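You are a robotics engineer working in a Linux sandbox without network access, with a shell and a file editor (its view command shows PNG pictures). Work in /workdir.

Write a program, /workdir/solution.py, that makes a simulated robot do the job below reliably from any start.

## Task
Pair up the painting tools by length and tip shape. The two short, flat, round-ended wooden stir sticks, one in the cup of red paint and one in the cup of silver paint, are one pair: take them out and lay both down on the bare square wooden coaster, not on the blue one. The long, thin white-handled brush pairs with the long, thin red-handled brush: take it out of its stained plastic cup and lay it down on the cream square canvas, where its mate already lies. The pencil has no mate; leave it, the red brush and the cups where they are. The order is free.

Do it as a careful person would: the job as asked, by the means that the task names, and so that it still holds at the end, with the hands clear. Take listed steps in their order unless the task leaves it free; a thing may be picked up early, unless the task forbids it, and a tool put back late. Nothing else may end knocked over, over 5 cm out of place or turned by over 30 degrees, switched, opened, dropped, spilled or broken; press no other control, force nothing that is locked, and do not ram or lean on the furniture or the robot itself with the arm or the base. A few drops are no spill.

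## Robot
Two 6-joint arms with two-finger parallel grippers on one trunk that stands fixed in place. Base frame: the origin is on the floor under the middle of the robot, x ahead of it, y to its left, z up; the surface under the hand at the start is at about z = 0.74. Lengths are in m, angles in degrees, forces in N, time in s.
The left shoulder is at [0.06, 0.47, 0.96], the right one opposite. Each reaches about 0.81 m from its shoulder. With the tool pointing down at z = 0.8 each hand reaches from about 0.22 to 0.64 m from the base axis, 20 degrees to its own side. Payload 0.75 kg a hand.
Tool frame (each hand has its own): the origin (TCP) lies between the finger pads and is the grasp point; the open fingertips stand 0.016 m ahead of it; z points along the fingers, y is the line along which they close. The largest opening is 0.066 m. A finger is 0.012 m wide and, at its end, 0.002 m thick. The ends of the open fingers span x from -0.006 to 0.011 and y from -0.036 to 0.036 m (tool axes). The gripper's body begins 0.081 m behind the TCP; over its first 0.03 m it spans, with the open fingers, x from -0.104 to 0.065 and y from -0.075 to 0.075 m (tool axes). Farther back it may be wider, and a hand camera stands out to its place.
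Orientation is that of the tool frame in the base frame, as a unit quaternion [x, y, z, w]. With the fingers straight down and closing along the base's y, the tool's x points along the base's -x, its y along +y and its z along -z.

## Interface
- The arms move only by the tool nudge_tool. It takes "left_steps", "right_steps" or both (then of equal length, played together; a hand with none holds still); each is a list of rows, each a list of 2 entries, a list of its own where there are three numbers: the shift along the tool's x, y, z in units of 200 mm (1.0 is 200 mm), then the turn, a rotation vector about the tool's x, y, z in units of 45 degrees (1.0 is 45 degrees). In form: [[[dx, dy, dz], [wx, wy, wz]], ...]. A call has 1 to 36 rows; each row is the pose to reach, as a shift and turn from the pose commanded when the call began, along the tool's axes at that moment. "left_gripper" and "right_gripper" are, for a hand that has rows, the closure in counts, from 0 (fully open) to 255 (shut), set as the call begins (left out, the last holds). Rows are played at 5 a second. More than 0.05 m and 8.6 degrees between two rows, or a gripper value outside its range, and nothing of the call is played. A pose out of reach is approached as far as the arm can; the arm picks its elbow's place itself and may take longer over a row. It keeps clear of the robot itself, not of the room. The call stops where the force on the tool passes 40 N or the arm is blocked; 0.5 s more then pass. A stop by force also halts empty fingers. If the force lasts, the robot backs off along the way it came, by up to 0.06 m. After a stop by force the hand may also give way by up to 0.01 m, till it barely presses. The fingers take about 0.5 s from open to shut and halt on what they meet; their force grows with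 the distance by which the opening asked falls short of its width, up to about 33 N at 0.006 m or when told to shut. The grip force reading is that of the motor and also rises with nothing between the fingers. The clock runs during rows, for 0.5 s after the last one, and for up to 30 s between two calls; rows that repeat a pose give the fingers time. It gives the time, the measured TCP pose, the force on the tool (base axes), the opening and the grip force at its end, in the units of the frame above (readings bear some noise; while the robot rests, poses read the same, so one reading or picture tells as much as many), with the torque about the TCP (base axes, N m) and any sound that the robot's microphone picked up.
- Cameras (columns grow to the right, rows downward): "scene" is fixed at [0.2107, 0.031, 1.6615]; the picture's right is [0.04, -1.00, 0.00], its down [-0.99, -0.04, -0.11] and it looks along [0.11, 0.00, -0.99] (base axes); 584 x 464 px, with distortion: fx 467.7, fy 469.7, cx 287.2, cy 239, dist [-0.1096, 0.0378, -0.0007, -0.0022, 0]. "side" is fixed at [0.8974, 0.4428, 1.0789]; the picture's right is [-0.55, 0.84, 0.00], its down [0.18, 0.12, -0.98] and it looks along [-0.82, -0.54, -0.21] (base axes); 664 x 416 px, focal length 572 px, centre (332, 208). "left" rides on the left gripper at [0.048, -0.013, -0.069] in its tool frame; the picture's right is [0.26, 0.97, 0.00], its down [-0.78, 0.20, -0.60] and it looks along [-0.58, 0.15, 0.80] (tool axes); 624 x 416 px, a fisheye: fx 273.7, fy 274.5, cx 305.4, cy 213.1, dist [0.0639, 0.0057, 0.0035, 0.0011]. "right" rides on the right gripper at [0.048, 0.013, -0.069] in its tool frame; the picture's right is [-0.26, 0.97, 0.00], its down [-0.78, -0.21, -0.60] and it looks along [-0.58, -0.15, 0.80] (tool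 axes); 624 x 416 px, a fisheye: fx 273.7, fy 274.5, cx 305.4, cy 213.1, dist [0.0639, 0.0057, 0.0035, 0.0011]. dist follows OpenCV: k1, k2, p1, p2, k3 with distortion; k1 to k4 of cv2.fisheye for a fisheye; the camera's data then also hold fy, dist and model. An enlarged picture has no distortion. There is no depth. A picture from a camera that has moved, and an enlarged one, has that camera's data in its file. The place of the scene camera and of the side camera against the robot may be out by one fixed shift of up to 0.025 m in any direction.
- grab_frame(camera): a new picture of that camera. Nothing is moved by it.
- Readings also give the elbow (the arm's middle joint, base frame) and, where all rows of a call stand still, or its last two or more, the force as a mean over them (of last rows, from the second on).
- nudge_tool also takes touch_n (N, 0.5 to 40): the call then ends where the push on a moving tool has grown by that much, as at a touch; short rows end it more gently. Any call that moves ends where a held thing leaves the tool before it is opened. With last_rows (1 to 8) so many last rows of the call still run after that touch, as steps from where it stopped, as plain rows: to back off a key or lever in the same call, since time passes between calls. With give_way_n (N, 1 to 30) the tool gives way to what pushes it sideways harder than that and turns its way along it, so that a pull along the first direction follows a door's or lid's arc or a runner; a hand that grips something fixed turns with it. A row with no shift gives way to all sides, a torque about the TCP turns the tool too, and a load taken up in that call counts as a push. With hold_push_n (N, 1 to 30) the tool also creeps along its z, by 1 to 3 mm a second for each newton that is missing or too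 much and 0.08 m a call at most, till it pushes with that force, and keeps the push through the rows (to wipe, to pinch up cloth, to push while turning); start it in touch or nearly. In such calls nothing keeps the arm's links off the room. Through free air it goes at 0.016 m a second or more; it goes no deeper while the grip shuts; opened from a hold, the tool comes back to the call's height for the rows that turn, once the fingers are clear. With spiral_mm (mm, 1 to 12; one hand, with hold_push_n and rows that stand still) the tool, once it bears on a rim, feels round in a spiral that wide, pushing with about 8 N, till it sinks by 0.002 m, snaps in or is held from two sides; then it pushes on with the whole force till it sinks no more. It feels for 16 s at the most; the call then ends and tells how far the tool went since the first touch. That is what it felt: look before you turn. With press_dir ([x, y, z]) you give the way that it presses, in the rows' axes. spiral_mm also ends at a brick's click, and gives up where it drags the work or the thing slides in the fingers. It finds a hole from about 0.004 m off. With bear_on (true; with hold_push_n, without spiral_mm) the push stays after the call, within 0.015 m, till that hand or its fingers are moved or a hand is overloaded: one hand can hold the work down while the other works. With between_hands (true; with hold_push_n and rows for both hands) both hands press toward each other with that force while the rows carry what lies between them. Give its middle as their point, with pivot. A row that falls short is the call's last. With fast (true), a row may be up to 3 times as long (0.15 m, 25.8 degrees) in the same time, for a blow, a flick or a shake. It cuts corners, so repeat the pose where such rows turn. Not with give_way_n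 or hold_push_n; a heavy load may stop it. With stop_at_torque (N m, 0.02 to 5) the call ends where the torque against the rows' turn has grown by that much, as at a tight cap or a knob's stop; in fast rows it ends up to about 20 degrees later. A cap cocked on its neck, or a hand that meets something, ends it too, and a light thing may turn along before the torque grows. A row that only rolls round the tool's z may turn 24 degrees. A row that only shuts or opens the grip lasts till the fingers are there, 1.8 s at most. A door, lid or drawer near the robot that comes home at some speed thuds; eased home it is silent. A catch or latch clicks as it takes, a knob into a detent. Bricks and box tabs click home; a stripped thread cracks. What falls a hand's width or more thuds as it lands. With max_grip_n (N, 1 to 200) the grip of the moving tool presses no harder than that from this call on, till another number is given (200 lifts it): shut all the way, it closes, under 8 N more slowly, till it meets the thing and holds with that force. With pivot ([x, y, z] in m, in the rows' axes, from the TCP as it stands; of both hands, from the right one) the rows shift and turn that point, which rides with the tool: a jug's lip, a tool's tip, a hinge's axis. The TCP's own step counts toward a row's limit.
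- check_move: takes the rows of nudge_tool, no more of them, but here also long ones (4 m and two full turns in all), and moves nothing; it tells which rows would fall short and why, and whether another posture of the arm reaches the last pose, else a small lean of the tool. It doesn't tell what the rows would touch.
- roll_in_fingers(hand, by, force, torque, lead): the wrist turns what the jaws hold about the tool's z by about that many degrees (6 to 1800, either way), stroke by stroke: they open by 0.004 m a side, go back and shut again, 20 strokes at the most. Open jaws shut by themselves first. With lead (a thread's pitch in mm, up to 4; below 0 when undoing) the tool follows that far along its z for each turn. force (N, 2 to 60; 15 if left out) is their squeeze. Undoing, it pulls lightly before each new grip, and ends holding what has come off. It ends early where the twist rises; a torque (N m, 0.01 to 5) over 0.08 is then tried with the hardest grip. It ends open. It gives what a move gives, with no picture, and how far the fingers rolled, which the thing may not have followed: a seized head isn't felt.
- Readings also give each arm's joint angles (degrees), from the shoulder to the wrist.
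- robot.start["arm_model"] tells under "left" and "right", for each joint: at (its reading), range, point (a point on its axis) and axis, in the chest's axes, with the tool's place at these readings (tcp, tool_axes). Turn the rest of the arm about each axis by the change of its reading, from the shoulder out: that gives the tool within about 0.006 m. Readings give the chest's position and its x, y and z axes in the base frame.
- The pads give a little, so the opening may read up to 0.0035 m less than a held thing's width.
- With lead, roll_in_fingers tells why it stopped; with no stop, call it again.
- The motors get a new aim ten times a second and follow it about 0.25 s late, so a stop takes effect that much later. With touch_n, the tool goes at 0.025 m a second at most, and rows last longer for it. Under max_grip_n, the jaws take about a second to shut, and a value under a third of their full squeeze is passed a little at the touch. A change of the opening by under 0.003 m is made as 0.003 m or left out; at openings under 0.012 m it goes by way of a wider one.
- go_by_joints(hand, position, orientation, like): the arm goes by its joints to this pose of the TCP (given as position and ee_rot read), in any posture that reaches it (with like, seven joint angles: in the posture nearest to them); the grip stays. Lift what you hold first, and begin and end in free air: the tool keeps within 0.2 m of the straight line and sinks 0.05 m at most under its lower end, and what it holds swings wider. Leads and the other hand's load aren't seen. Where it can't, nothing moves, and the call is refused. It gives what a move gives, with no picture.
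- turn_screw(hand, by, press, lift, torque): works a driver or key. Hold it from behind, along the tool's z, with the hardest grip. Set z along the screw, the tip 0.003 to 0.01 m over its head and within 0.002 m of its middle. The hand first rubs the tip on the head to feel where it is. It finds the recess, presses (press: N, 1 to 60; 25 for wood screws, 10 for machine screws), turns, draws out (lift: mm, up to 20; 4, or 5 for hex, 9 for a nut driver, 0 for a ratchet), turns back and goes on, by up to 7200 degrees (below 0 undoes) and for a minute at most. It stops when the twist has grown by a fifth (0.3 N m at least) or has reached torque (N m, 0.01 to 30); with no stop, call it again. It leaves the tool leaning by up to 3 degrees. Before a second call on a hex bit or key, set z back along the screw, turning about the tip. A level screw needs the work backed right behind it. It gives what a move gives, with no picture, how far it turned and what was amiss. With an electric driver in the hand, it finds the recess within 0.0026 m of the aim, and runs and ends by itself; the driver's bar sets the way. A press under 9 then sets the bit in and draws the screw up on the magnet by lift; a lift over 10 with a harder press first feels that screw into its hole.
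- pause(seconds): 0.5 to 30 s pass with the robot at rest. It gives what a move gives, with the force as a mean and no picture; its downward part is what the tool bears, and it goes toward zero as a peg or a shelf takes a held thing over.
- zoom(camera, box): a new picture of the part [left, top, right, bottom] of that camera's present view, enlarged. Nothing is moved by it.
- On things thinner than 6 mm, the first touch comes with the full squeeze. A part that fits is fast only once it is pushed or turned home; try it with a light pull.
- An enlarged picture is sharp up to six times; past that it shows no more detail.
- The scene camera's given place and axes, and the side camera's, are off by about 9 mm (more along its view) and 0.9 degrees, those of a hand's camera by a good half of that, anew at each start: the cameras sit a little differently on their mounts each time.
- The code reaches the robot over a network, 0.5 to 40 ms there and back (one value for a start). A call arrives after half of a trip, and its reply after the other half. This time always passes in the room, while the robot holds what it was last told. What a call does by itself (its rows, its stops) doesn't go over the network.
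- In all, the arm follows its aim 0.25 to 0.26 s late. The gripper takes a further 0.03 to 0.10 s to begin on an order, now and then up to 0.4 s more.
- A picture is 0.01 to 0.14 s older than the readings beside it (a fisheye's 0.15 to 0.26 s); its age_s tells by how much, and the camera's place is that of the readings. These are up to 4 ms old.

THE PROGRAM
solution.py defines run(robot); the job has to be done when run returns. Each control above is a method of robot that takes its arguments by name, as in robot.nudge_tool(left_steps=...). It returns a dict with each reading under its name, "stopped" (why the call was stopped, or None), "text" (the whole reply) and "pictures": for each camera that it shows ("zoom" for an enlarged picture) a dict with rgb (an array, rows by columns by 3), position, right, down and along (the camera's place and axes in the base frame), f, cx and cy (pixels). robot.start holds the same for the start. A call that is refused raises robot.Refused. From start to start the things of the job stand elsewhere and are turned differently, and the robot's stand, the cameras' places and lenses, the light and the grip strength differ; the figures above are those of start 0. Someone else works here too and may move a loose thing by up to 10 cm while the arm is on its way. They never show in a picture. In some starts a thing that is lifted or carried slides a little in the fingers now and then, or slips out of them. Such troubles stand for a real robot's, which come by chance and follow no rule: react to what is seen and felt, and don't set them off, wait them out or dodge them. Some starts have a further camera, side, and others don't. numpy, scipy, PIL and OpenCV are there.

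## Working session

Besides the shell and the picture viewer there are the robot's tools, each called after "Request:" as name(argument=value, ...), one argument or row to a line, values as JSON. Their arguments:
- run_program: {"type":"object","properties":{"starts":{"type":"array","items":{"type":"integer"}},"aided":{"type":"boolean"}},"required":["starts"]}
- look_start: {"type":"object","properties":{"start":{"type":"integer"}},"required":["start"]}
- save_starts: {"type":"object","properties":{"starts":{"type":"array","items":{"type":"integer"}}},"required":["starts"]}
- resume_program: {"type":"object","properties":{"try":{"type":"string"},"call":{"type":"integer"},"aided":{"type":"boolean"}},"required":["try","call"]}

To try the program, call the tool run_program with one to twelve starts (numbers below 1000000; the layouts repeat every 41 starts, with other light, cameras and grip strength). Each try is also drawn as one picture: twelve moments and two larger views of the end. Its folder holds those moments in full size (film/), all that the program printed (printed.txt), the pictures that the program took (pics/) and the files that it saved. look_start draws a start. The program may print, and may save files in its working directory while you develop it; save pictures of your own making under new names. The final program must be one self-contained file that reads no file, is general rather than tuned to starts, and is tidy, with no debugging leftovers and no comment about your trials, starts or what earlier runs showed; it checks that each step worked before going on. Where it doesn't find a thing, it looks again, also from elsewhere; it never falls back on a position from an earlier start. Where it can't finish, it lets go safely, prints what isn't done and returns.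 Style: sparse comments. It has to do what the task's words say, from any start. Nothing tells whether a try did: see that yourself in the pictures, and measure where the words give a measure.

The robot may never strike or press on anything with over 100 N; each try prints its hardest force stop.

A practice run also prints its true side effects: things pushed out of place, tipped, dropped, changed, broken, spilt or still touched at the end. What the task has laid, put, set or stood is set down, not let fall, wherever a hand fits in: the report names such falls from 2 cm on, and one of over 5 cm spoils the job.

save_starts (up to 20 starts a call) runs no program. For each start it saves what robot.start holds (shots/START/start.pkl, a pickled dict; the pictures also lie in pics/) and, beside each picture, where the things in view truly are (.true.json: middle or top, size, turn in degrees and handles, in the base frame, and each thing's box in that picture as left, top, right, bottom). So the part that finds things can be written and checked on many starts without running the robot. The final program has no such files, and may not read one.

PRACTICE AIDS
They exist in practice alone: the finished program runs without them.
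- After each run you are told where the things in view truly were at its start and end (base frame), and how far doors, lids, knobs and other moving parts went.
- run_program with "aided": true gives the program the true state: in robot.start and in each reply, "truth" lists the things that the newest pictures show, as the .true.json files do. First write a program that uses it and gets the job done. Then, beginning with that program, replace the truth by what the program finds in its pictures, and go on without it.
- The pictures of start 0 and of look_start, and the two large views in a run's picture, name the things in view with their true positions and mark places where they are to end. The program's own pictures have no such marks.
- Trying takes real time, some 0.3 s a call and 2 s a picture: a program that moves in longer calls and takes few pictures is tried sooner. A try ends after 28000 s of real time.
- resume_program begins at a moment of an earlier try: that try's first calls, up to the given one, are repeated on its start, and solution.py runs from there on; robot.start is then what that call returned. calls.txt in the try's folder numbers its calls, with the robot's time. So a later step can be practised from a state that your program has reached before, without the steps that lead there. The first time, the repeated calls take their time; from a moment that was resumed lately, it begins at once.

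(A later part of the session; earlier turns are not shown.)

```bash
cd /workdir && ls -la . dev runs && cat dev/geom.py
```

```text
.:
total 68
drwxr-xr-x  7 agent agent  4096 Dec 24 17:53 .
drwxr-xr-x 22 root  root   4096 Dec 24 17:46 ..
drwxr-xr-x  2 agent agent  4096 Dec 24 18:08 dev
drwxr-xr-x  2 agent agent  4096 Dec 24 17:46 pics
drwxr-xr-x 10 agent agent  4096 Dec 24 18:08 runs
drwxr-xr-x 32 agent agent  4096 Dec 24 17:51 shots
-rw-r--r--  1 agent agent 38182 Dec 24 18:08 solution.py
drwxr-xr-x  3 agent agent  4096 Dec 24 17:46 start0

dev:
total 76708
drwxr-xr-x 2 agent agent     4096 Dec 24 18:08 .
drwxr-xr-x 7 agent agent     4096 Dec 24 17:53 ..
-rw-r--r-- 1 agent agent     4360 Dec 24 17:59 a.txt
-rw-r--r-- 1 agent agent     4370 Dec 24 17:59 b.txt
-rw-r--r-- 1 agent agent      774 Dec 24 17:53 base0.py
-rw-r--r-- 1 agent agent     1373 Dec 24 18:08 dbg.py
-rw-r--r-- 1 agent agent     2106 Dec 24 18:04 dims.py
-rw-r--r-- 1 agent agent     3390 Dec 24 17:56 exp2.py
-rw-r--r-- 1 agent agent     4954 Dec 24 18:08 exp3.py
-rw-r--r-- 1 agent agent 62305970 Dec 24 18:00 fing.pkl
-rw-r--r-- 1 agent agent      969 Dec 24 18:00 fing.py
-rw-r--r-- 1 agent agent     2765 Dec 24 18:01 fing2.py
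-rw-r--r-- 1 agent agent    15489 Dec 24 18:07 fit.py
-rw-r--r-- 1 agent agent     6754 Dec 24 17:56 geom.py
-rw-r--r-- 1 agent agent  2445698 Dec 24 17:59 id0.png
-rw-r--r-- 1 agent agent  2094524 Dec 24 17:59 id1.png
-rw-r--r-- 1 agent agent  2297253 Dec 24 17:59 id10.png
-rw-r--r-- 1 agent agent  2333038 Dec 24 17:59 id15.png
-rw-r--r-- 1 agent agent  2404890 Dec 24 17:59 id2.png
-rw-r--r-- 1 agent agent  2238395 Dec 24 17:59 id4.png
-rw-r--r-- 1 agent agent     4065 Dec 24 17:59 ident.py
-rw-r--r-- 1 agent agent     1401 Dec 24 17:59 ident0.pkl
-rw-r--r-- 1 agent agent     2669 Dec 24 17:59 ident1.pkl
-rw-r--r-- 1 agent agent     2670 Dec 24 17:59 ident10.pkl
-rw-r--r-- 1 agent agent     3939 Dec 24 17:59 ident15.pkl
-rw-r--r-- 1 agent agent     3937 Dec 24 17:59 ident2.pkl
-rw-r--r-- 1 agent agent     1401 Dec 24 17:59 ident4.pkl
-rw-r--r-- 1 agent agent  1642495 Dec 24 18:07 m1.png
-rw-r--r-- 1 agent agent   633731 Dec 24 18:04 m2.png
-rw-r--r-- 1 agent agent      994 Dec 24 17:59 mont.py
-rw-r--r-- 1 agent agent     1141 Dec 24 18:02 mounts.pkl
-rw-r--r-- 1 agent agent     9612 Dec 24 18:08 plan.py
-rw-r--r-- 1 agent agent     2361 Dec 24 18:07 t_fit.py

runs:
total 40
drwxr-xr-x 10 agent agent 4096 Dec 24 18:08 .
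drwxr-xr-x  7 agent agent 4096 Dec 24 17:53 ..
drwxr-xr-x  4 agent agent 4096 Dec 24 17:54 003_start0
drwxr-xr-x  4 agent agent 4096 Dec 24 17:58 004_start0
drwxr-xr-x  4 agent agent 4096 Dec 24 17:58 004_start1
drwxr-xr-x  4 agent agent 4096 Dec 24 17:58 004_start10
drwxr-xr-x  4 agent agent 4096 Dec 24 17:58 004_start15
drwxr-xr-x  4 agent agent 4096 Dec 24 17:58 004_start2
drwxr-xr-x  4 agent agent 4096 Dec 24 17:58 004_start4
drwxr-xr-x  4 agent agent 4096 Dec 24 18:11 005_start0
import cv2
import numpy as np
from scipy import ndimage
from scipy.optimize import least_squares
from scipy.spatial.transform import Rotation

UP = np.array([0.0, 0.0, 1.0])
HANDS = ("left", "right")


def unit(v):
    v = np.asarray(v, float)
    return v / np.maximum(np.linalg.norm(v, axis=-1, keepdims=True), 1e-12)


def heading(degrees):
    a = np.radians(degrees)
    return np.array([np.cos(a), np.sin(a), 0.0])


def bearing(v):
    return float(np.degrees(np.arctan2(v[1], v[0])))


def wrap(degrees, period=360.0):
    return (degrees + period / 2) % period - period / 2


def turn(vector):
    return Rotation.from_rotvec(vector).as_matrix()


def turn_vector(matrix):
    return Rotation.from_matrix(matrix).as_rotvec()


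def tool_axes(azimuth, tilt):
    """Fingers down, the hand facing azimuth, then swung forward by tilt."""
    f, t = heading(azimuth), np.radians(tilt)
    z = f * np.sin(t) - UP * np.cos(t)
    x = -f * np.cos(t) - UP * np.sin(t)
    return np.column_stack([x, np.cross(z, x), z])


class View:
    """A picture with its camera model."""

    def __init__(self, picture):
        self.rgb = np.asarray(picture["rgb"], np.float32)
        self.h, self.w = self.rgb.shape[:2]
        self.origin = np.array(picture["position"], float)
        u, _, vt = np.linalg.svd(np.column_stack([picture[k] for k in ("right", "down", "along")]))
        self.axes = u @ vt
        self.f = np.array([picture["f"], picture.get("fy", picture["f"])], float)
        self.c = np.array([picture["cx"], picture["cy"]], float)
        self.fisheye = picture.get("model") == "fisheye"
        self.dist = None if picture.get("dist") is None else np.array(picture["dist"], float)

    def project(self, points):
        q = (np.asarray(points, float) - self.origin) @ self.axes
        k = self.dist
        if self.fisheye:
            r = np.maximum(np.hypot(q[..., 0], q[..., 1]), 1e-9)
            a = np.arctan2(r, q[..., 2])
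            s = np.minimum(a * a, 3.0)
            xy = q[..., :2] * (a * (1 + s * (k[0] + s * (k[1] + s * (k[2] + s * k[3])))) / r)[..., None]
        else:
            xy = q[..., :2] / np.maximum(q[..., 2:], 1e-4)
            if k is not None:
                x, y = xy[..., 0], xy[..., 1]
                s = np.minimum(x * x + y * y, 2.0)
                g = 1 + s * (k[0] + s * (k[1] + s * k[4]))
                xy = np.stack([x * g + 2 * k[2] * x * y + k[3] * (s + 2 * x * x),
                               y * g + k[2] * (s + 2 * y * y) + 2 * k[3] * x * y], -1)
        return xy * self.f + self.c

    def rays(self, pixels):
        pixels = np.asarray(pixels, float)
        xy = (pixels - self.c) / self.f
        if self.dist is not None:
            flat = np.ascontiguousarray(xy.reshape(-1, 1, 2))
            undo = cv2.fisheye.undistortPoints if self.fisheye else cv2.undistortPoints
            xy = undo(flat, np.eye(3), self.dist).reshape(xy.shape)
        return unit(np.concatenate([xy, np.ones_like(xy[..., :1])], -1)) @ self.axes.T

    def at_height(self, pixels, z):
        d = self.rays(pixels)
        return self.origin + d * ((z - self.origin[2]) / np.minimum(d[..., 2:], -1e-3))

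    def inside(self, pixels, margin=1.0):
        x, y = pixels[..., 0], pixels[..., 1]
        return (x >= margin) & (y >= margin) & (x <= self.w - 1 - margin) & (y <= self.h - 1 - margin)


def sample(image, pixels):
    shape = pixels.shape[:-1]
    flat = np.clip(pixels.reshape(-1, 2), -1e4, 1e4).astype(np.float32)
    count = len(flat)
    flat = np.resize(flat, (-(-count // 512), 512, 2))
    out = cv2.remap(image, flat, None, cv2.INTER_LINEAR, borderMode=cv2.BORDER_REPLICATE)
    return out.reshape((-1,) + image.shape[2:])[:count].reshape(shape + image.shape[2:])


class Reach:
    """Closed-form joint angles of one arm, elbow up."""

    def __init__(self, model, chest):
        points = np.array(model["point"], float) + chest
        self.shoulder = points[1]
        upper, fore = points[3] - points[1], points[5] - points[3]
        self.upper, self.fore = np.linalg.norm(upper), np.linalg.norm(fore)
        self.hand = np.linalg.norm(np.array(model["tcp"]) + chest - points[5])
        self.crank = model["at"][3] - np.degrees(np.arccos(unit(upper) @ unit(fore)))
        self.limits = np.array(model["range"], float)[[1, 3, 4, 5, 6]]

    def solve(self, p, axes):
        """Gives the joint angles from the shoulder's pitch on, the elbow and the wrist."""
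        wrist = p - self.hand * axes[:, 2]
        w = wrist - self.shoulder
        cosine = (w @ w - self.upper ** 2 - self.fore ** 2) / (2 * self.upper * self.fore)
        bend = np.arccos(np.clip(cosine, -1, 1))
        a1 = np.arctan2(np.hypot(w[0], w[1]), w[2]) - np.arctan2(
            self.fore * np.sin(bend), self.upper + self.fore * np.cos(bend))
        out = unit([w[0], w[1], 0.0])
        side = np.array([-out[1], out[0], 0.0])
        along = out * np.sin(a1 + bend) + UP * np.cos(a1 + bend)
        under = out * np.cos(a1 + bend) - UP * np.sin(a1 + bend)
        z = axes[:, 2]
        twist = np.arctan2(z @ side, z @ under)
        hinge = side * np.cos(twist) - under * np.sin(twist)
        angles = np.degrees([a1, bend, twist, np.arccos(np.clip(z @ along, -1, 1)),
                             np.arctan2(hinge @ axes[:, 0], hinge @ axes[:, 1])])
        angles += [-self.crank, self.crank, 0, 0, 0]
        return angles, self.shoulder + self.upper * (out * np.sin(a1) + UP * np.cos(a1)), wrist

    def margin(self, p, axes):
        """Degrees left to the nearest joint limit or stretched posture."""
        q = self.solve(p, axes)[0]
        room = np.minimum(q - self.limits[:, 0], self.limits[:, 1] - q)
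        return min(room[0] * 2, room[1], room[2], room[3], room[4], q[1] - self.crank - 12, q[3] - 12)

    def split(self, p, axes):
        """Orientation as a swing from straight down and a heading counted from the arm's plane."""
        z = axes[:, 2]
        swing = np.cross(-UP, z)
        swing = unit(swing) * np.arctan2(np.linalg.norm(swing), -z[2])
        facing = bearing(-(turn(-swing) @ axes)[:, 0])
        plane = bearing(p - self.hand * z - self.shoulder)
        return swing, plane + wrap(facing - plane)

    def path(self, p0, axes0, p1, axes1, step=0.03, angle=7.0):
        s0, h0 = self.split(p0, axes0)
        s1, h1 = self.split(p1, axes1)
        if np.linalg.norm(turn_vector(axes0.T @ axes1)) < 0.3:
            h1 = h0 + wrap(h1 - h0)
        swept = abs(h1 - h0) + np.degrees(np.linalg.norm(s1 - s0))
        n = int(max(1, np.ceil(np.linalg.norm(p1 - p0) / step), np.ceil(swept / angle)))
        return [(p0 + (p1 - p0) * t, turn(s0 + (s1 - s0) * t) @ tool_axes(h0 + (h1 - h0) * t, 0))
                for t in np.arange(1, n + 1) / n]
```

```bash
cd /workdir && cat dev/fit.py
```

```text
TABLE = 0.74
COASTER_SIDE, COASTER_TOP = 0.095, TABLE + 0.006
CANVAS_SIDE, CANVAS_TOP = 0.2, TABLE + 0.036


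def balanced(rgb):
    """Colours relative to the white table cover."""
    pixels = rgb[::3, ::3].reshape(-1, 3)
    dim = pixels.min(1)
    bright = pixels[dim >= 0.75 * np.percentile(dim, 93)]
    return (rgb / np.maximum(np.median(bright, 0), 1.0)).astype(np.float32)


def tints(image):
    """Brightness, red over green and green over blue."""
    total = image.sum(-1) + 0.15
    return image.mean(-1), (image[..., 0] - image[..., 1]) / total * 3, (image[..., 1] - image[..., 2]) / total * 3


def ramp(value, zero, one):
    return np.clip((value - zero) / (one - zero), 0.0, 1.0)


def woodiness(image):
    light, red, yellow = tints(image)
    return (ramp(red + yellow, 0.1, 0.22) * ramp(yellow - 0.35 * red, 0.0, 0.06)
            * ramp(red - 0.15 * yellow, -0.02, 0.03) * ramp(light, 0.08, 0.16))


class Edges:
    """The edges of a view, and outlines fitted to them."""

    def __init__(self, view, hidden=None, blur=1.0, faint=0.022):
        self.view, self.faint = view, faint
        self.image = cv2.GaussianBlur(balanced(view.rgb), (0, 0), blur)
        self.hidden = np.zeros((view.h, view.w), np.float32) if hidden is None else hidden.astype(np.float32)
        self.gx = cv2.Sobel(self.image, cv2.CV_32F, 1, 0) / 8
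        self.gy = cv2.Sobel(self.image, cv2.CV_32F, 0, 1) / 8
        xx, yy, xy = (self.gx ** 2).sum(2), (self.gy ** 2).sum(2), (self.gx * self.gy).sum(2)
        self.grain = np.dstack([xx - yy, 2 * xy]) * ((1 - self.hidden) / (xx + yy + faint ** 2))[..., None]

    def trace(self, shape, x):
        points, tangents, weights = shape(x, self.view.origin)
        p = self.view.project(points)
        t = unit(self.view.project(points + 2e-4 * tangents) - p)
        return p, np.column_stack([-t[:, 1], t[:, 0]]), weights

    def open_at(self, p):
        return self.view.inside(p, 3) & (sample(self.hidden, p) < 0.05)

    def scan(self, shape, seeds, anchor, radius, keep=5, step=3):
        """Slides each seed across the picture and gives the best places."""
        view = self.view
        depth = (anchor - view.origin) @ view.axes[:, 2]
        scale = view.f[0] / depth
        n = int(min(radius * scale, 240) / step)
        grain = cv2.GaussianBlur(self.grain, (0, 0), step * 0.8)
        pad = 2 * n * step + step
        grain = np.pad(grain, ((pad, pad), (pad, pad), (0, 0)))
        scores = np.zeros((len(seeds), 2 * n + 1, 2 * n + 1), np.float32)
        for score, x in zip(scores, seeds):
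            p, normal, weights = self.trace(shape, x)
            near = view.inside(p, -n * step)
            for (u, v), (a, b), w in zip(np.rint(p[near]).astype(int) + pad, normal[near], weights[near]):
                patch = grain[v - n * step:v + n * step + 1:step, u - n * step:u + n * step + 1:step]
                score += patch[..., 0] * (w * (a * a - b * b)) + patch[..., 1] * (w * 2 * a * b)
        best, which = scores.max(0), scores.argmax(0)
        rows, cols = np.nonzero(best == ndimage.maximum_filter(best, 5))
        found = []
        for k in np.argsort(-best[rows, cols])[:keep]:
            x = np.array(seeds[which[rows[k], cols[k]]], float)
            shift = view.axes[:, :2] @ [cols[k] - n, rows[k] - n] * step / scale
            found.append((x, shift))
        return found

    def rank(self, points, tangents, weights):
        """Scores many placements of one outline at once."""
        p = self.view.project(points)
        t = unit(self.view.project(points + 2e-4 * tangents) - p)
        grain = sample(cv2.GaussianBlur(self.grain, (0, 0), 2.5), p)
        match = grain[..., 0] * (t[..., 1] ** 2 - t[..., 0] ** 2) - grain[..., 1] * 2 * t[..., 0] * t[..., 1]
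        return (match * self.view.inside(p)) @ weights

    def nearest(self, p, normal, radius):
        offsets = np.arange(-radius - 0.5, radius + 0.6, 0.5)
        line = p[:, None] + normal[:, None] * offsets[:, None]
        side = np.column_stack([normal[:, 1], -normal[:, 0]])[:, None]
        slope = sum(sample(self.gx, line + k * side) * normal[:, None, :1]
                    + sample(self.gy, line + k * side) * normal[:, None, 1:] for k in (-2.0, 0.0, 2.0)) / 3
        size = np.linalg.norm(slope, axis=2)
        before, here, after = size[:, :-2], size[:, 1:-1], size[:, 2:]
        merit = (here >= before) * (here > after) * here / (here + 2 * self.faint)
        k = (merit * np.exp(-0.6 * (offsets[1:-1] / radius) ** 2)).argmax(1)
        i = np.arange(len(p))
        fine = 0.25 * (before[i, k] - after[i, k]) / np.minimum(before[i, k] - 2 * here[i, k] + after[i, k], -1e-9)
        return offsets[1:-1][k] + np.clip(fine, -0.5, 0.5), ramp(merit[i, k], 0.12, 0.4)

    def refine(self, shape, x, spread, radii=(9, 6, 4, 3, 2.5, 2.5)):
        """Gives the fitted parameters, a score and how well each point lies on an edge (nan if hidden)."""
        x = np.array(x, float)
        for radius in radii:
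            p, normal, weights = self.trace(shape, x)
            offset, trust = self.nearest(p, normal, radius)
            trust = trust * weights * self.open_at(p)
            jacobian = np.column_stack([
                ((self.view.project(shape(x + d, self.view.origin)[0]) - p) * normal).sum(1) / 0.01
                for d in np.diag(spread * 0.01)])
            move, soft = np.zeros(len(x)), max(0.8, radius / 3.5)
            for k in range(4):
                miss = offset - jacobian @ move
                w = trust / (1 + (miss / soft) ** 2 * (k > 0)) / (2.0 * soft) ** 2
                move = np.linalg.solve(jacobian.T @ (w[:, None] * jacobian) + np.eye(len(x)),
                                       jacobian.T @ (w * offset) - x / spread)
            x = x + move * spread
        p, normal, weights = self.trace(shape, x)
        offset, trust = self.nearest(p, normal, 3.0)
        seen = self.open_at(p)
        support = np.where(seen, trust * np.exp(-0.5 * (offset / 1.5) ** 2), np.nan)
        return x, float(np.nansum(support * weights) - 0.5 * np.sum((x / spread) ** 2)), support


def share(support):
    seen = np.isfinite(support)
    return float(support[seen].mean()) if seen.sum() >= 4 else 0.0


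class Kind:
    """The build of a stick or a brush, measured from its upper end."""

    def __init__(self, length, stations, half_widths, half_thick, tilt, middle, bare, grip):
        self.length, self.stations, self.half_widths = length, stations, half_widths
        self.half_thick, self.tilt, self.middle, self.bare, self.grip = half_thick, tilt, middle, bare, grip
        self.flat = half_thick < max(half_widths)

    def outline(self, tip, axes, eye, length):
        """axes: x from the tip toward the painted end, y across, z out of the upper face."""
        ends = [(tip, -1.0)] + ([(tip + axes[:, 0] * self.length, 1.0)] if length >= self.length and self.flat else [])
        s = np.linspace(0.005, min(length, self.length - 0.005), int(length / 0.0025))
        half = np.interp(s, self.stations, self.half_widths)[:, None]
        spine = tip + s[:, None] * axes[:, 0]
        across = axes[:, 1] if self.flat else unit(np.cross(eye - tip, axes[:, 0]))
        points = [spine + across * half, spine - across * half]
        tangents = [np.tile(axes[:, 0], (2 * len(s), 1))]
        outward = [np.tile(across, (len(s), 1)), np.tile(-across, (len(s), 1))]
        a = np.radians(np.linspace(-66, 66, 7))[:, None]
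        for end, sign in ends:
            if self.flat:
                out, wide, deep = sign * axes[:, 0], self.half_widths[0], 0.0045
                centre = end - out * deep
            else:
                out, wide, deep = unit(np.cross(eye - tip, across)), self.half_widths[0], self.half_widths[0]
                centre = end + axes[:, 0] * deep
            points.append(centre + out * deep * np.cos(a) + across * wide * np.sin(a))
            tangents.append(unit(across * wide * np.cos(a) - out * deep * np.sin(a)))
            outward.append(out * wide * np.cos(a) + across * deep * np.sin(a))
        points, outward = np.vstack(points), np.vstack(outward)
        if self.flat:
            sight = unit(eye - points)
            lean = -(sight * unit(outward)).sum(1) * np.sign(sight @ axes[:, 2])
            points = points + np.clip(lean * 30, -1, 1)[:, None] * self.half_thick * axes[:, 2]
        return points, np.vstack(tangents), np.r_[np.ones(2 * len(s)), np.full(len(points) - 2 * len(s), 2.0)]


STICK = Kind(0.114, [0.0, 0.114], [0.00475, 0.00475], 0.001, 36.0, (0.0175, 0.051), 0.058, 0.02)
BRUSH = Kind(0.16, [0.0, 0.01, 0.03, 0.05, 0.07, 0.09, 0.094, 0.148, 0.16],
             [0.0024, 0.0029, 0.0035, 0.0039, 0.004, 0.004, 0.0038, 0.0033, 0.001], 0.004, 30.0, (0.0253, 0.074), 0.116, 0.05)


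class Rod:
    """Where a stick or the brush is: its upper end, its axes and the rim of its cup, if it stands in one."""

    def __init__(self, kind, tip, axes, cup=None):
        self.kind, self.tip, self.axes, self.cup = kind, tip, axes, cup

    @staticmethod
    def leaning(kind, foot, azimuth, cup):
        out, t = heading(azimuth), np.radians(kind.tilt)
        down = -out * np.sin(t) - UP * np.cos(t)
        middle = np.array([foot[0], foot[1], TABLE]) + out * kind.middle[0] + UP * kind.middle[1]
        across = np.cross(UP, -out)
        rim = np.array([foot[0], foot[1], TABLE + cup[1]])
        return Rod(kind, middle - down * kind.length / 2, np.column_stack([down, across, np.cross(down, across)]),
                   (rim, np.eye(3), cup[0], cup[2]))

    def at(self, distance):
        return self.tip + self.axes[:, 0] * distance

    def moved(self, x):
        pivot, spin = self.at(self.kind.grip), turn(x[3:6])
        cup = self.cup and (pivot + x[:3] + spin @ (self.cup[0] - pivot), spin @ self.cup[1]) + self.cup[2:]
        axes = spin @ self.axes @ turn([x[6] if len(x) > 6 else 0.0, 0.0, 0.0])
        return Rod(self.kind, pivot + x[:3] + spin @ (self.tip - pivot), axes, cup)

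    def shape(self, x, eye):
        rod = self.moved(x)
        points, tangents, weights = self.kind.outline(
            rod.tip, rod.axes, eye, self.kind.bare if self.cup else self.kind.length)
        if self.cup:
            centre, axes, radius, bead = rod.cup
            ring, along = rim_outline(centre + x[7:10], axes, radius, bead, x[10:12], eye)
            points, tangents = np.vstack([points, ring]), np.vstack([tangents, along])
            weights = np.r_[weights, np.full(len(ring), 0.5)]
        return points, tangents, weights


RIM_POINTS = 36


def rim_outline(centre, axes, radius, bead, oval, eye):
    a = np.linspace(0, 2 * np.pi, RIM_POINTS, endpoint=False)[:, None]
    ring = centre + (axes[:, 0] * np.cos(a) + axes[:, 1] * np.sin(a)) * (
        radius + oval[0] * np.cos(2 * a) + oval[1] * np.sin(2 * a))
    along = axes[:, 1] * np.cos(a) - axes[:, 0] * np.sin(a)
    out = unit(np.cross(along, eye - ring)) * bead
    return np.vstack([ring + out, ring - out]), np.vstack([along, along])


def locate_rod(edges, rod, spread, angle):
    """Fits a rod, with its cup's rim, near where it is expected. Gives it and the support for each."""
    eye, pivot = edges.view.origin, rod.at(rod.kind.grip)
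    radius, angle = 2.2 * max(spread) + 0.1 * np.radians(angle), np.radians(angle)
    spread = np.r_[spread, [angle] * 3]
    starts = []
    if rod.cup:
        spread = np.r_[spread, 0.12 if rod.kind.flat else 1e-3, [0.0015] * 3, 0.001, 0.001]
        centre, axes, size, bead = rod.cup
        points, tangents, weights = rod.kind.outline(rod.tip, rod.axes, eye, rod.kind.bare)
        spins = np.random.default_rng(0).normal(0, 1.3 * angle, (4000, 3))
        turns = Rotation.from_rotvec(spins).as_matrix()

        def rim(x, _):
            return rim_outline(centre + x[:3], axes, size, bead, x[3:], eye) + (np.ones(2 * RIM_POINTS),)

        seeds = [np.r_[unit(centre - eye) * d, 0, 0] for d in np.linspace(-0.7, 0.7, 7) * radius]
        for x, shift in edges.scan(rim, seeds, centre, radius, keep=4):
            x[:3] += shift
            x = edges.refine(rim, x, np.r_[spread[:3] + 0.05 * angle, 0.001, 0.001], (6, 4, 3))[0]
            scores = edges.rank(centre + x[:3] + (points - centre) @ turns.transpose(0, 2, 1),
                                tangents @ turns.transpose(0, 2, 1), weights) - 0.3 * ((spins / angle) ** 2).sum(1)
            for k in np.argsort(-scores)[:2]:
                starts.append(np.r_[centre + x[:3] + turns[k] @ (pivot - centre) - pivot, spins[k], np.zeros(4), x[3:]])
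    else:
        seeds = [np.r_[unit(pivot - eye) * d * spread[2], UP * a * angle]
                 for d in (-1.0, 0.0, 1.0) for a in np.linspace(-2, 2, 9)]
        for x, shift in edges.scan(rod.shape, seeds, rod.at(rod.kind.length / 2), radius):
            x[:3] += shift
            starts.append(x)
    x, _, support = max((edges.refine(rod.shape, x, spread) for x in starts), key=lambda fit: fit[1])
    count = len(support) - (2 * RIM_POINTS if rod.cup else 0)
    return rod.moved(x), share(support[:count]), share(support[count:]), x, support


FINGER_TIP = 0.016


def finger_hulls(gap):
    section = [(0.005, 0.0, 0.002, FINGER_TIP), (0.013, 0.0, 0.011, -0.014), (0.021, 0.0, 0.028, -0.042)]
    return [np.array([(sx * x, side * (gap / 2 + y), z) for x, inner, outer, z in section
                      for sx in (-1, 1) for y in (inner, outer)]) for side in (-1, 1)]


def finger_mask(view, p, axes, gap):
    mask = np.zeros((view.h, view.w), np.uint8)
    for hull in finger_hulls(gap):
        pixels = np.clip(view.project(p + hull @ axes.T), -5e3, 5e3)
        cv2.fillConvexPoly(mask, cv2.convexHull(np.rint(pixels).astype(np.int32)), 1)
    return cv2.dilate(mask, np.ones((11, 11), np.uint8))


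def fingertip_outline(gap):
    points, tangents = [], []
    for side in (-1, 1):
        y = gap / 2
        lines = (((0.005, y, FINGER_TIP), (-0.005, y, FINGER_TIP), 0.2, 5),
                 ((0.005, y + 0.0008, FINGER_TIP), (0.0123, y + 0.01, -0.014), 0.05, 10),
                 ((-0.005, y, FINGER_TIP), (-0.013, y + 0.0015, -0.014), 0.05, 10))
        for a, b, first, count in lines:
            a, b = np.multiply(a, (1, side, 1)), np.multiply(b, (1, side, 1))
            points += [a + (b - a) * t for t in np.linspace(first, 0.8, count)]
            tangents += [unit(b - a)] * count
    return np.array(points), np.array(tangents)


def fit_mount(view, p, axes, gap):
    """How the open fingers lie against the hand camera's stated place: a shift and a turn in tool axes."""
    points, tangents = fingertip_outline(gap)
    eye = axes.T @ (view.origin - p)

    def shape(x, _):
        spin = turn(x[3:6])
        return p + ((points - eye - x[:3]) @ spin + eye) @ axes.T, tangents @ spin @ axes.T, np.ones(len(points))

    edges = Edges(view, faint=0.1)
    sight = axes.T @ view.axes[:, 2]
    spread = np.r_[[0.006] * 3, [0.007] * 3]
    seeds = [np.r_[sight * d, np.zeros(3)] for d in np.arange(-0.021, 0.022, 0.003)]
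    fits = []
    for x, shift in edges.scan(shape, seeds, p + axes[:, 2] * FINGER_TIP, 0.014, step=2):
        x[:3] -= axes.T @ shift
        fits.append(edges.refine(shape, x, spread, (5, 4, 3, 2.5, 2.5)))
    x, _, support = max(fits, key=lambda fit: fit[1])
    return x, min(share(half) for half in np.split(support, 2))


def remount(view, p, axes, mount):
    view.origin = view.origin + axes @ mount[:3]
    view.axes = turn(axes @ mount[3:]) @ view.axes
    return view
```

```bash
cd /workdir && cat dev/plan.py
```

```text
class Terrain:
    """Heights of what stands on the table, widened for safety."""

    CELL, CORNER, CELLS = 0.005, np.array([-0.2, -0.9]), (260, 360)

    def __init__(self):
        self.height = np.full(self.CELLS, TABLE, np.float32)
        self.xy = self.CORNER + self.CELL * np.dstack(np.mgrid[:self.CELLS[0], :self.CELLS[1]])
        self.raise_to(self.xy[..., 0] < 0.17, 0.835)

    def raise_to(self, where, z):
        self.height[where] = np.maximum(self.height[where], z)

    def add_disc(self, centre, radius, z):
        self.raise_to(np.linalg.norm(self.xy - centre[:2], axis=2) < radius, z)

    def add_rod(self, rod):
        for s in np.arange(0, rod.kind.length, 0.008):
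            self.add_disc(rod.at(s), 0.007, rod.at(s)[2] + rod.kind.half_thick)

    def add_square(self, square):
        local = (self.xy - square.centre[:2]) @ square.axes[:2, :2]
        self.raise_to(np.abs(local).max(2) < square.side / 2, square.top)

    def widen(self):
        grown = self.height
        for k in range(7):
            kernel = np.ones((3, 3), np.uint8) if k % 2 else cv2.getStructuringElement(cv2.MORPH_CROSS, (3, 3))
            grown = np.maximum(grown, cv2.dilate(grown, kernel) - (0.0 if k < 3 else 0.015))
        self.height = grown
        return self

    def room(self, points):
        cell = np.clip(np.rint((points[:, :2] - self.CORNER) / self.CELL).astype(int), 0, np.array(self.CELLS) - 1)
        return float((points[:, 2] - self.height[cell[:, 0], cell[:, 1]]).min())


def lattice(xs, ys, zs):
    return np.array([(x, y, z) for x in xs for y in ys for z in zs])


HAND_BODY = np.vstack([
    lattice((-0.02, 0.02), (-0.03, 0.0, 0.03), (-0.045,)),
    lattice((-0.03, 0.03), np.linspace(-0.075, 0.075, 7), (-0.081, -0.111)),
    lattice((-0.104, -0.08, -0.055), (-0.03, 0.0, 0.03), (-0.081, -0.14)),
    lattice((0.045, 0.065), (-0.025, 0.0, 0.025), (-0.064, -0.085, -0.111)),
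    lattice((-0.045, 0.045), (-0.04, 0.0, 0.04), (-0.15, -0.2))])
FINGER_ENDS = lattice((-0.005, 0.005), (-0.008, 0.008), (FINGER_TIP,))
HOVER = 0.05


class Hold:
    """How a rod sits in the fingers: gripped so far from its upper end, at this angle to the fingers."""

    def __init__(self, kind, station, angle, depth):
        self.kind, self.station, self.angle, self.depth = kind, station, angle, depth
        a = np.radians(angle)
        along, across = np.array([-np.sin(a), 0.0, np.cos(a)]), np.array([0.0, np.sign(angle), 0.0])
        self.axes = np.column_stack([along, across, np.cross(along, across)])
        self.tip = np.array([0.0, 0.0, depth]) - along * station
        self.points = self.tip + np.linspace(0, kind.length, 9)[:, None] * along

    def hand_at(self, tip, axes):
        hand = axes @ self.axes.T
        return tip - hand @ self.tip, hand

    def rod_in(self, p, axes):
        return Rod(self.kind, p + axes @ self.tip, axes @ self.axes)

    def laying(self, spot, azimuth, dip=0.0):
        """The hand's pose with the fingertips and the rod's far end on the surface and the rod's middle over spot."""
        out, lever = heading(azimuth), self.kind.length - self.station
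        slope = 0.0
        for _ in range(3):
            along = out * np.cos(slope + np.radians(dip)) - UP * np.sin(slope + np.radians(dip))
            axes = np.column_stack([along, np.cross(UP, out), np.cross(along, np.cross(UP, out))])
            grip = spot - out * (self.kind.length / 2 - self.station)
            p, hand = self.hand_at(grip - along * self.station, axes)
            lift = spot[2] - (p + FINGER_ENDS @ hand.T)[:, 2].min()
            slope = np.arcsin(np.clip((lift - self.kind.half_thick) / max(lever, 0.06), 0, 0.3))
        return p + UP * lift, hand


def strain(reach, terrain, poses, near=0.03):
    """How awkward these poses are for an arm; inf if one is out of reach or touches something."""
    margin = min(reach.margin(p, axes) for p, axes in poses)
    if margin < 2:
        return np.inf
    room = np.inf
    for p, axes in poses:
        _, elbow, wrist = reach.solve(p, axes)
        forearm = wrist + np.linspace(0, 0.8, 7)[:, None] * (elbow - wrist) - UP * 0.045
        room = min(room, terrain.room(np.vstack([p + HAND_BODY @ axes.T, forearm])))
    if room < 0.004:
        return np.inf
    return 3 * max(0.0, 1 - margin / 22) ** 2 + 4 * max(0.0, 1 - room / (near + 0.015)) ** 2


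def way_out(rod):
    """The shift that takes a rod out of its cup, or off what it lies on."""
    if not rod.cup:
        return UP * 0.035
    rise = rod.cup[0][2] + 0.02 - rod.at(rod.kind.length)[2]
    direction = UP * 1.3 - rod.axes[:, 0]
    return direction * rise / direction[2]


def pick_options(hand, terrain, rod):
    kind, options = rod.kind, []
    for angle in range(30, 76, 4):
        hold = Hold(kind, kind.grip, angle, 0.003)
        p, axes = hold.hand_at(rod.tip, rod.axes)
        poses = [(p, axes), (p - axes[:, 2] * 0.085, axes), (p + way_out(rod), axes)]
        cost = strain(hand.reach, terrain, poses) + ((angle - 60) / 25) ** 2
        if np.isfinite(cost):
            options.append((cost, hold))
    return options


def lay_cost(hand, terrain, hold, spot, azimuth):
    """The cost of laying a rod so, and the extra dip that it has to turn through in the fingers."""
    for dip in (0.0, 8.0, 16.0):
        p, axes = hold.laying(spot, azimuth, dip)
        cost = strain(hand.reach, terrain, [(p, axes), (p + UP * HOVER, axes)])
        if cost < 2.0 or (dip and np.isfinite(cost)):
            return cost + dip / 8, dip
    return np.inf, 0.0


class Square:
    def __init__(self, centre, azimuth, side, top):
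        self.centre, self.side, self.top = np.array([centre[0], centre[1], top]), side, top
        self.axes = turn(UP * np.radians(azimuth))


class Interrupted(Exception):
    pass


class Hand:
    def __init__(self, robot, name):
        start = robot.start
        self.robot, self.name = robot, name
        self.reach = Reach(start["arm_model"][name], np.array(start["chest position"]))
        self.mount = None
        self.read(start)
        self.aim = (self.p, self.axes)

    def read(self, reply):
        self.p = np.array(reply[self.name + "_position"], float)
        self.axes = Rotation.from_quat(reply[self.name + "_ee_rot"]).as_matrix()
        self.gap = reply[self.name + "_finger_gap"]
        self.reply = reply

    def play(self, poses, gap=None, **options):
        """Runs through poses. Gives why it stopped short, or None."""
        if gap is not None:
            options[self.name + "_gripper"] = int(round(255 * (1 - gap / 0.066)))
        for first in range(0, len(poses), 36):
            part, (p0, axes0) = poses[first:first + 36], self.aim
            rows = [[(axes0.T @ (p - p0) / 0.2).tolist(), (turn_vector(axes0.T @ axes) / (np.pi / 4)).tolist()]
                    for p, axes in part]
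            reply = self.robot.nudge_tool(**{self.name + "_steps": rows}, **options)
            self.read(reply)
            self.aim = part[-1]
            LOG('move', self.name, len(rows), (self.p - self.aim[0]) * 1e3, self.gap, reply[self.name + '_force'], reply['stopped'])
            if reply["stopped"] or np.linalg.norm(self.aim[0] - self.p) > 0.03:
                self.aim = (self.p, self.axes)
            if reply["stopped"]:
                return str(reply["stopped"])
        return None

    def route(self, waypoints, step=0.03):
        poses = [self.aim]
        for p, axes in waypoints:
            poses += self.reach.path(*poses[-1], p, axes, step)
        return poses[1:] + poses[-1:]

    def go(self, *waypoints, step=0.03, **options):
        stopped = self.play(self.route(waypoints, step), **options)
        if stopped:
            raise Interrupted(stopped)

    def offset(self, p, axes, gain=1.0):
        """The pose to command so that the trailing arm comes to rest at this one."""
        lag = self.aim[0] - self.p
        lag = lag * min(1.0, 0.02 / max(np.linalg.norm(lag), 1e-9))
        return p + lag, axes @ self.axes.T @ self.aim[1]

    def settle(self, p, axes, within=0.002, tries=3, step=0.015):
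        for _ in range(tries):
            self.go(self.offset(p, axes), step=step)
            if np.linalg.norm(self.p - p) < within:
                break

    def fingers(self, gap, rows=2, **options):
        stopped = self.play([self.aim] * rows, gap=gap, **options)
        if stopped:
            raise Interrupted(stopped)

    def calibrate(self):
        view = View(self.robot.grab_frame(camera=self.name)["pictures"][self.name])
        self.lens = (view, self.p, self.axes)
        mount, quality = fit_mount(view, self.p, self.axes, 0.066)
        LOG('mount', mount[:3] * 1e3, quality)
        if quality > 0.7:
            self.mount = mount
        return self.mount is not None

    def look(self, points, border):
        """An enlarged picture round these points, with the camera where the fingers show it to be."""
        lens, p, axes = self.lens
        local = (np.asarray(points) - self.p) @ self.axes - self.mount[:3]
        pixels = lens.project(p + local @ axes.T)
        size = np.array([lens.w, lens.h])
        low, high = pixels.min(0) - border, pixels.max(0) + border
        half = np.clip((high - low).max() / 2, 80, 190)
        middle = np.clip((low + high) / 2, half, size - half)
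        box = [int(v) for v in np.r_[middle - half, middle + half]]
        picture = self.robot.zoom(camera=self.name, box=box)["pictures"]["zoom"]
        view = remount(View(picture), self.p, self.axes, self.mount)
        return Edges(view, finger_mask(view, self.p, self.axes, self.gap))
```

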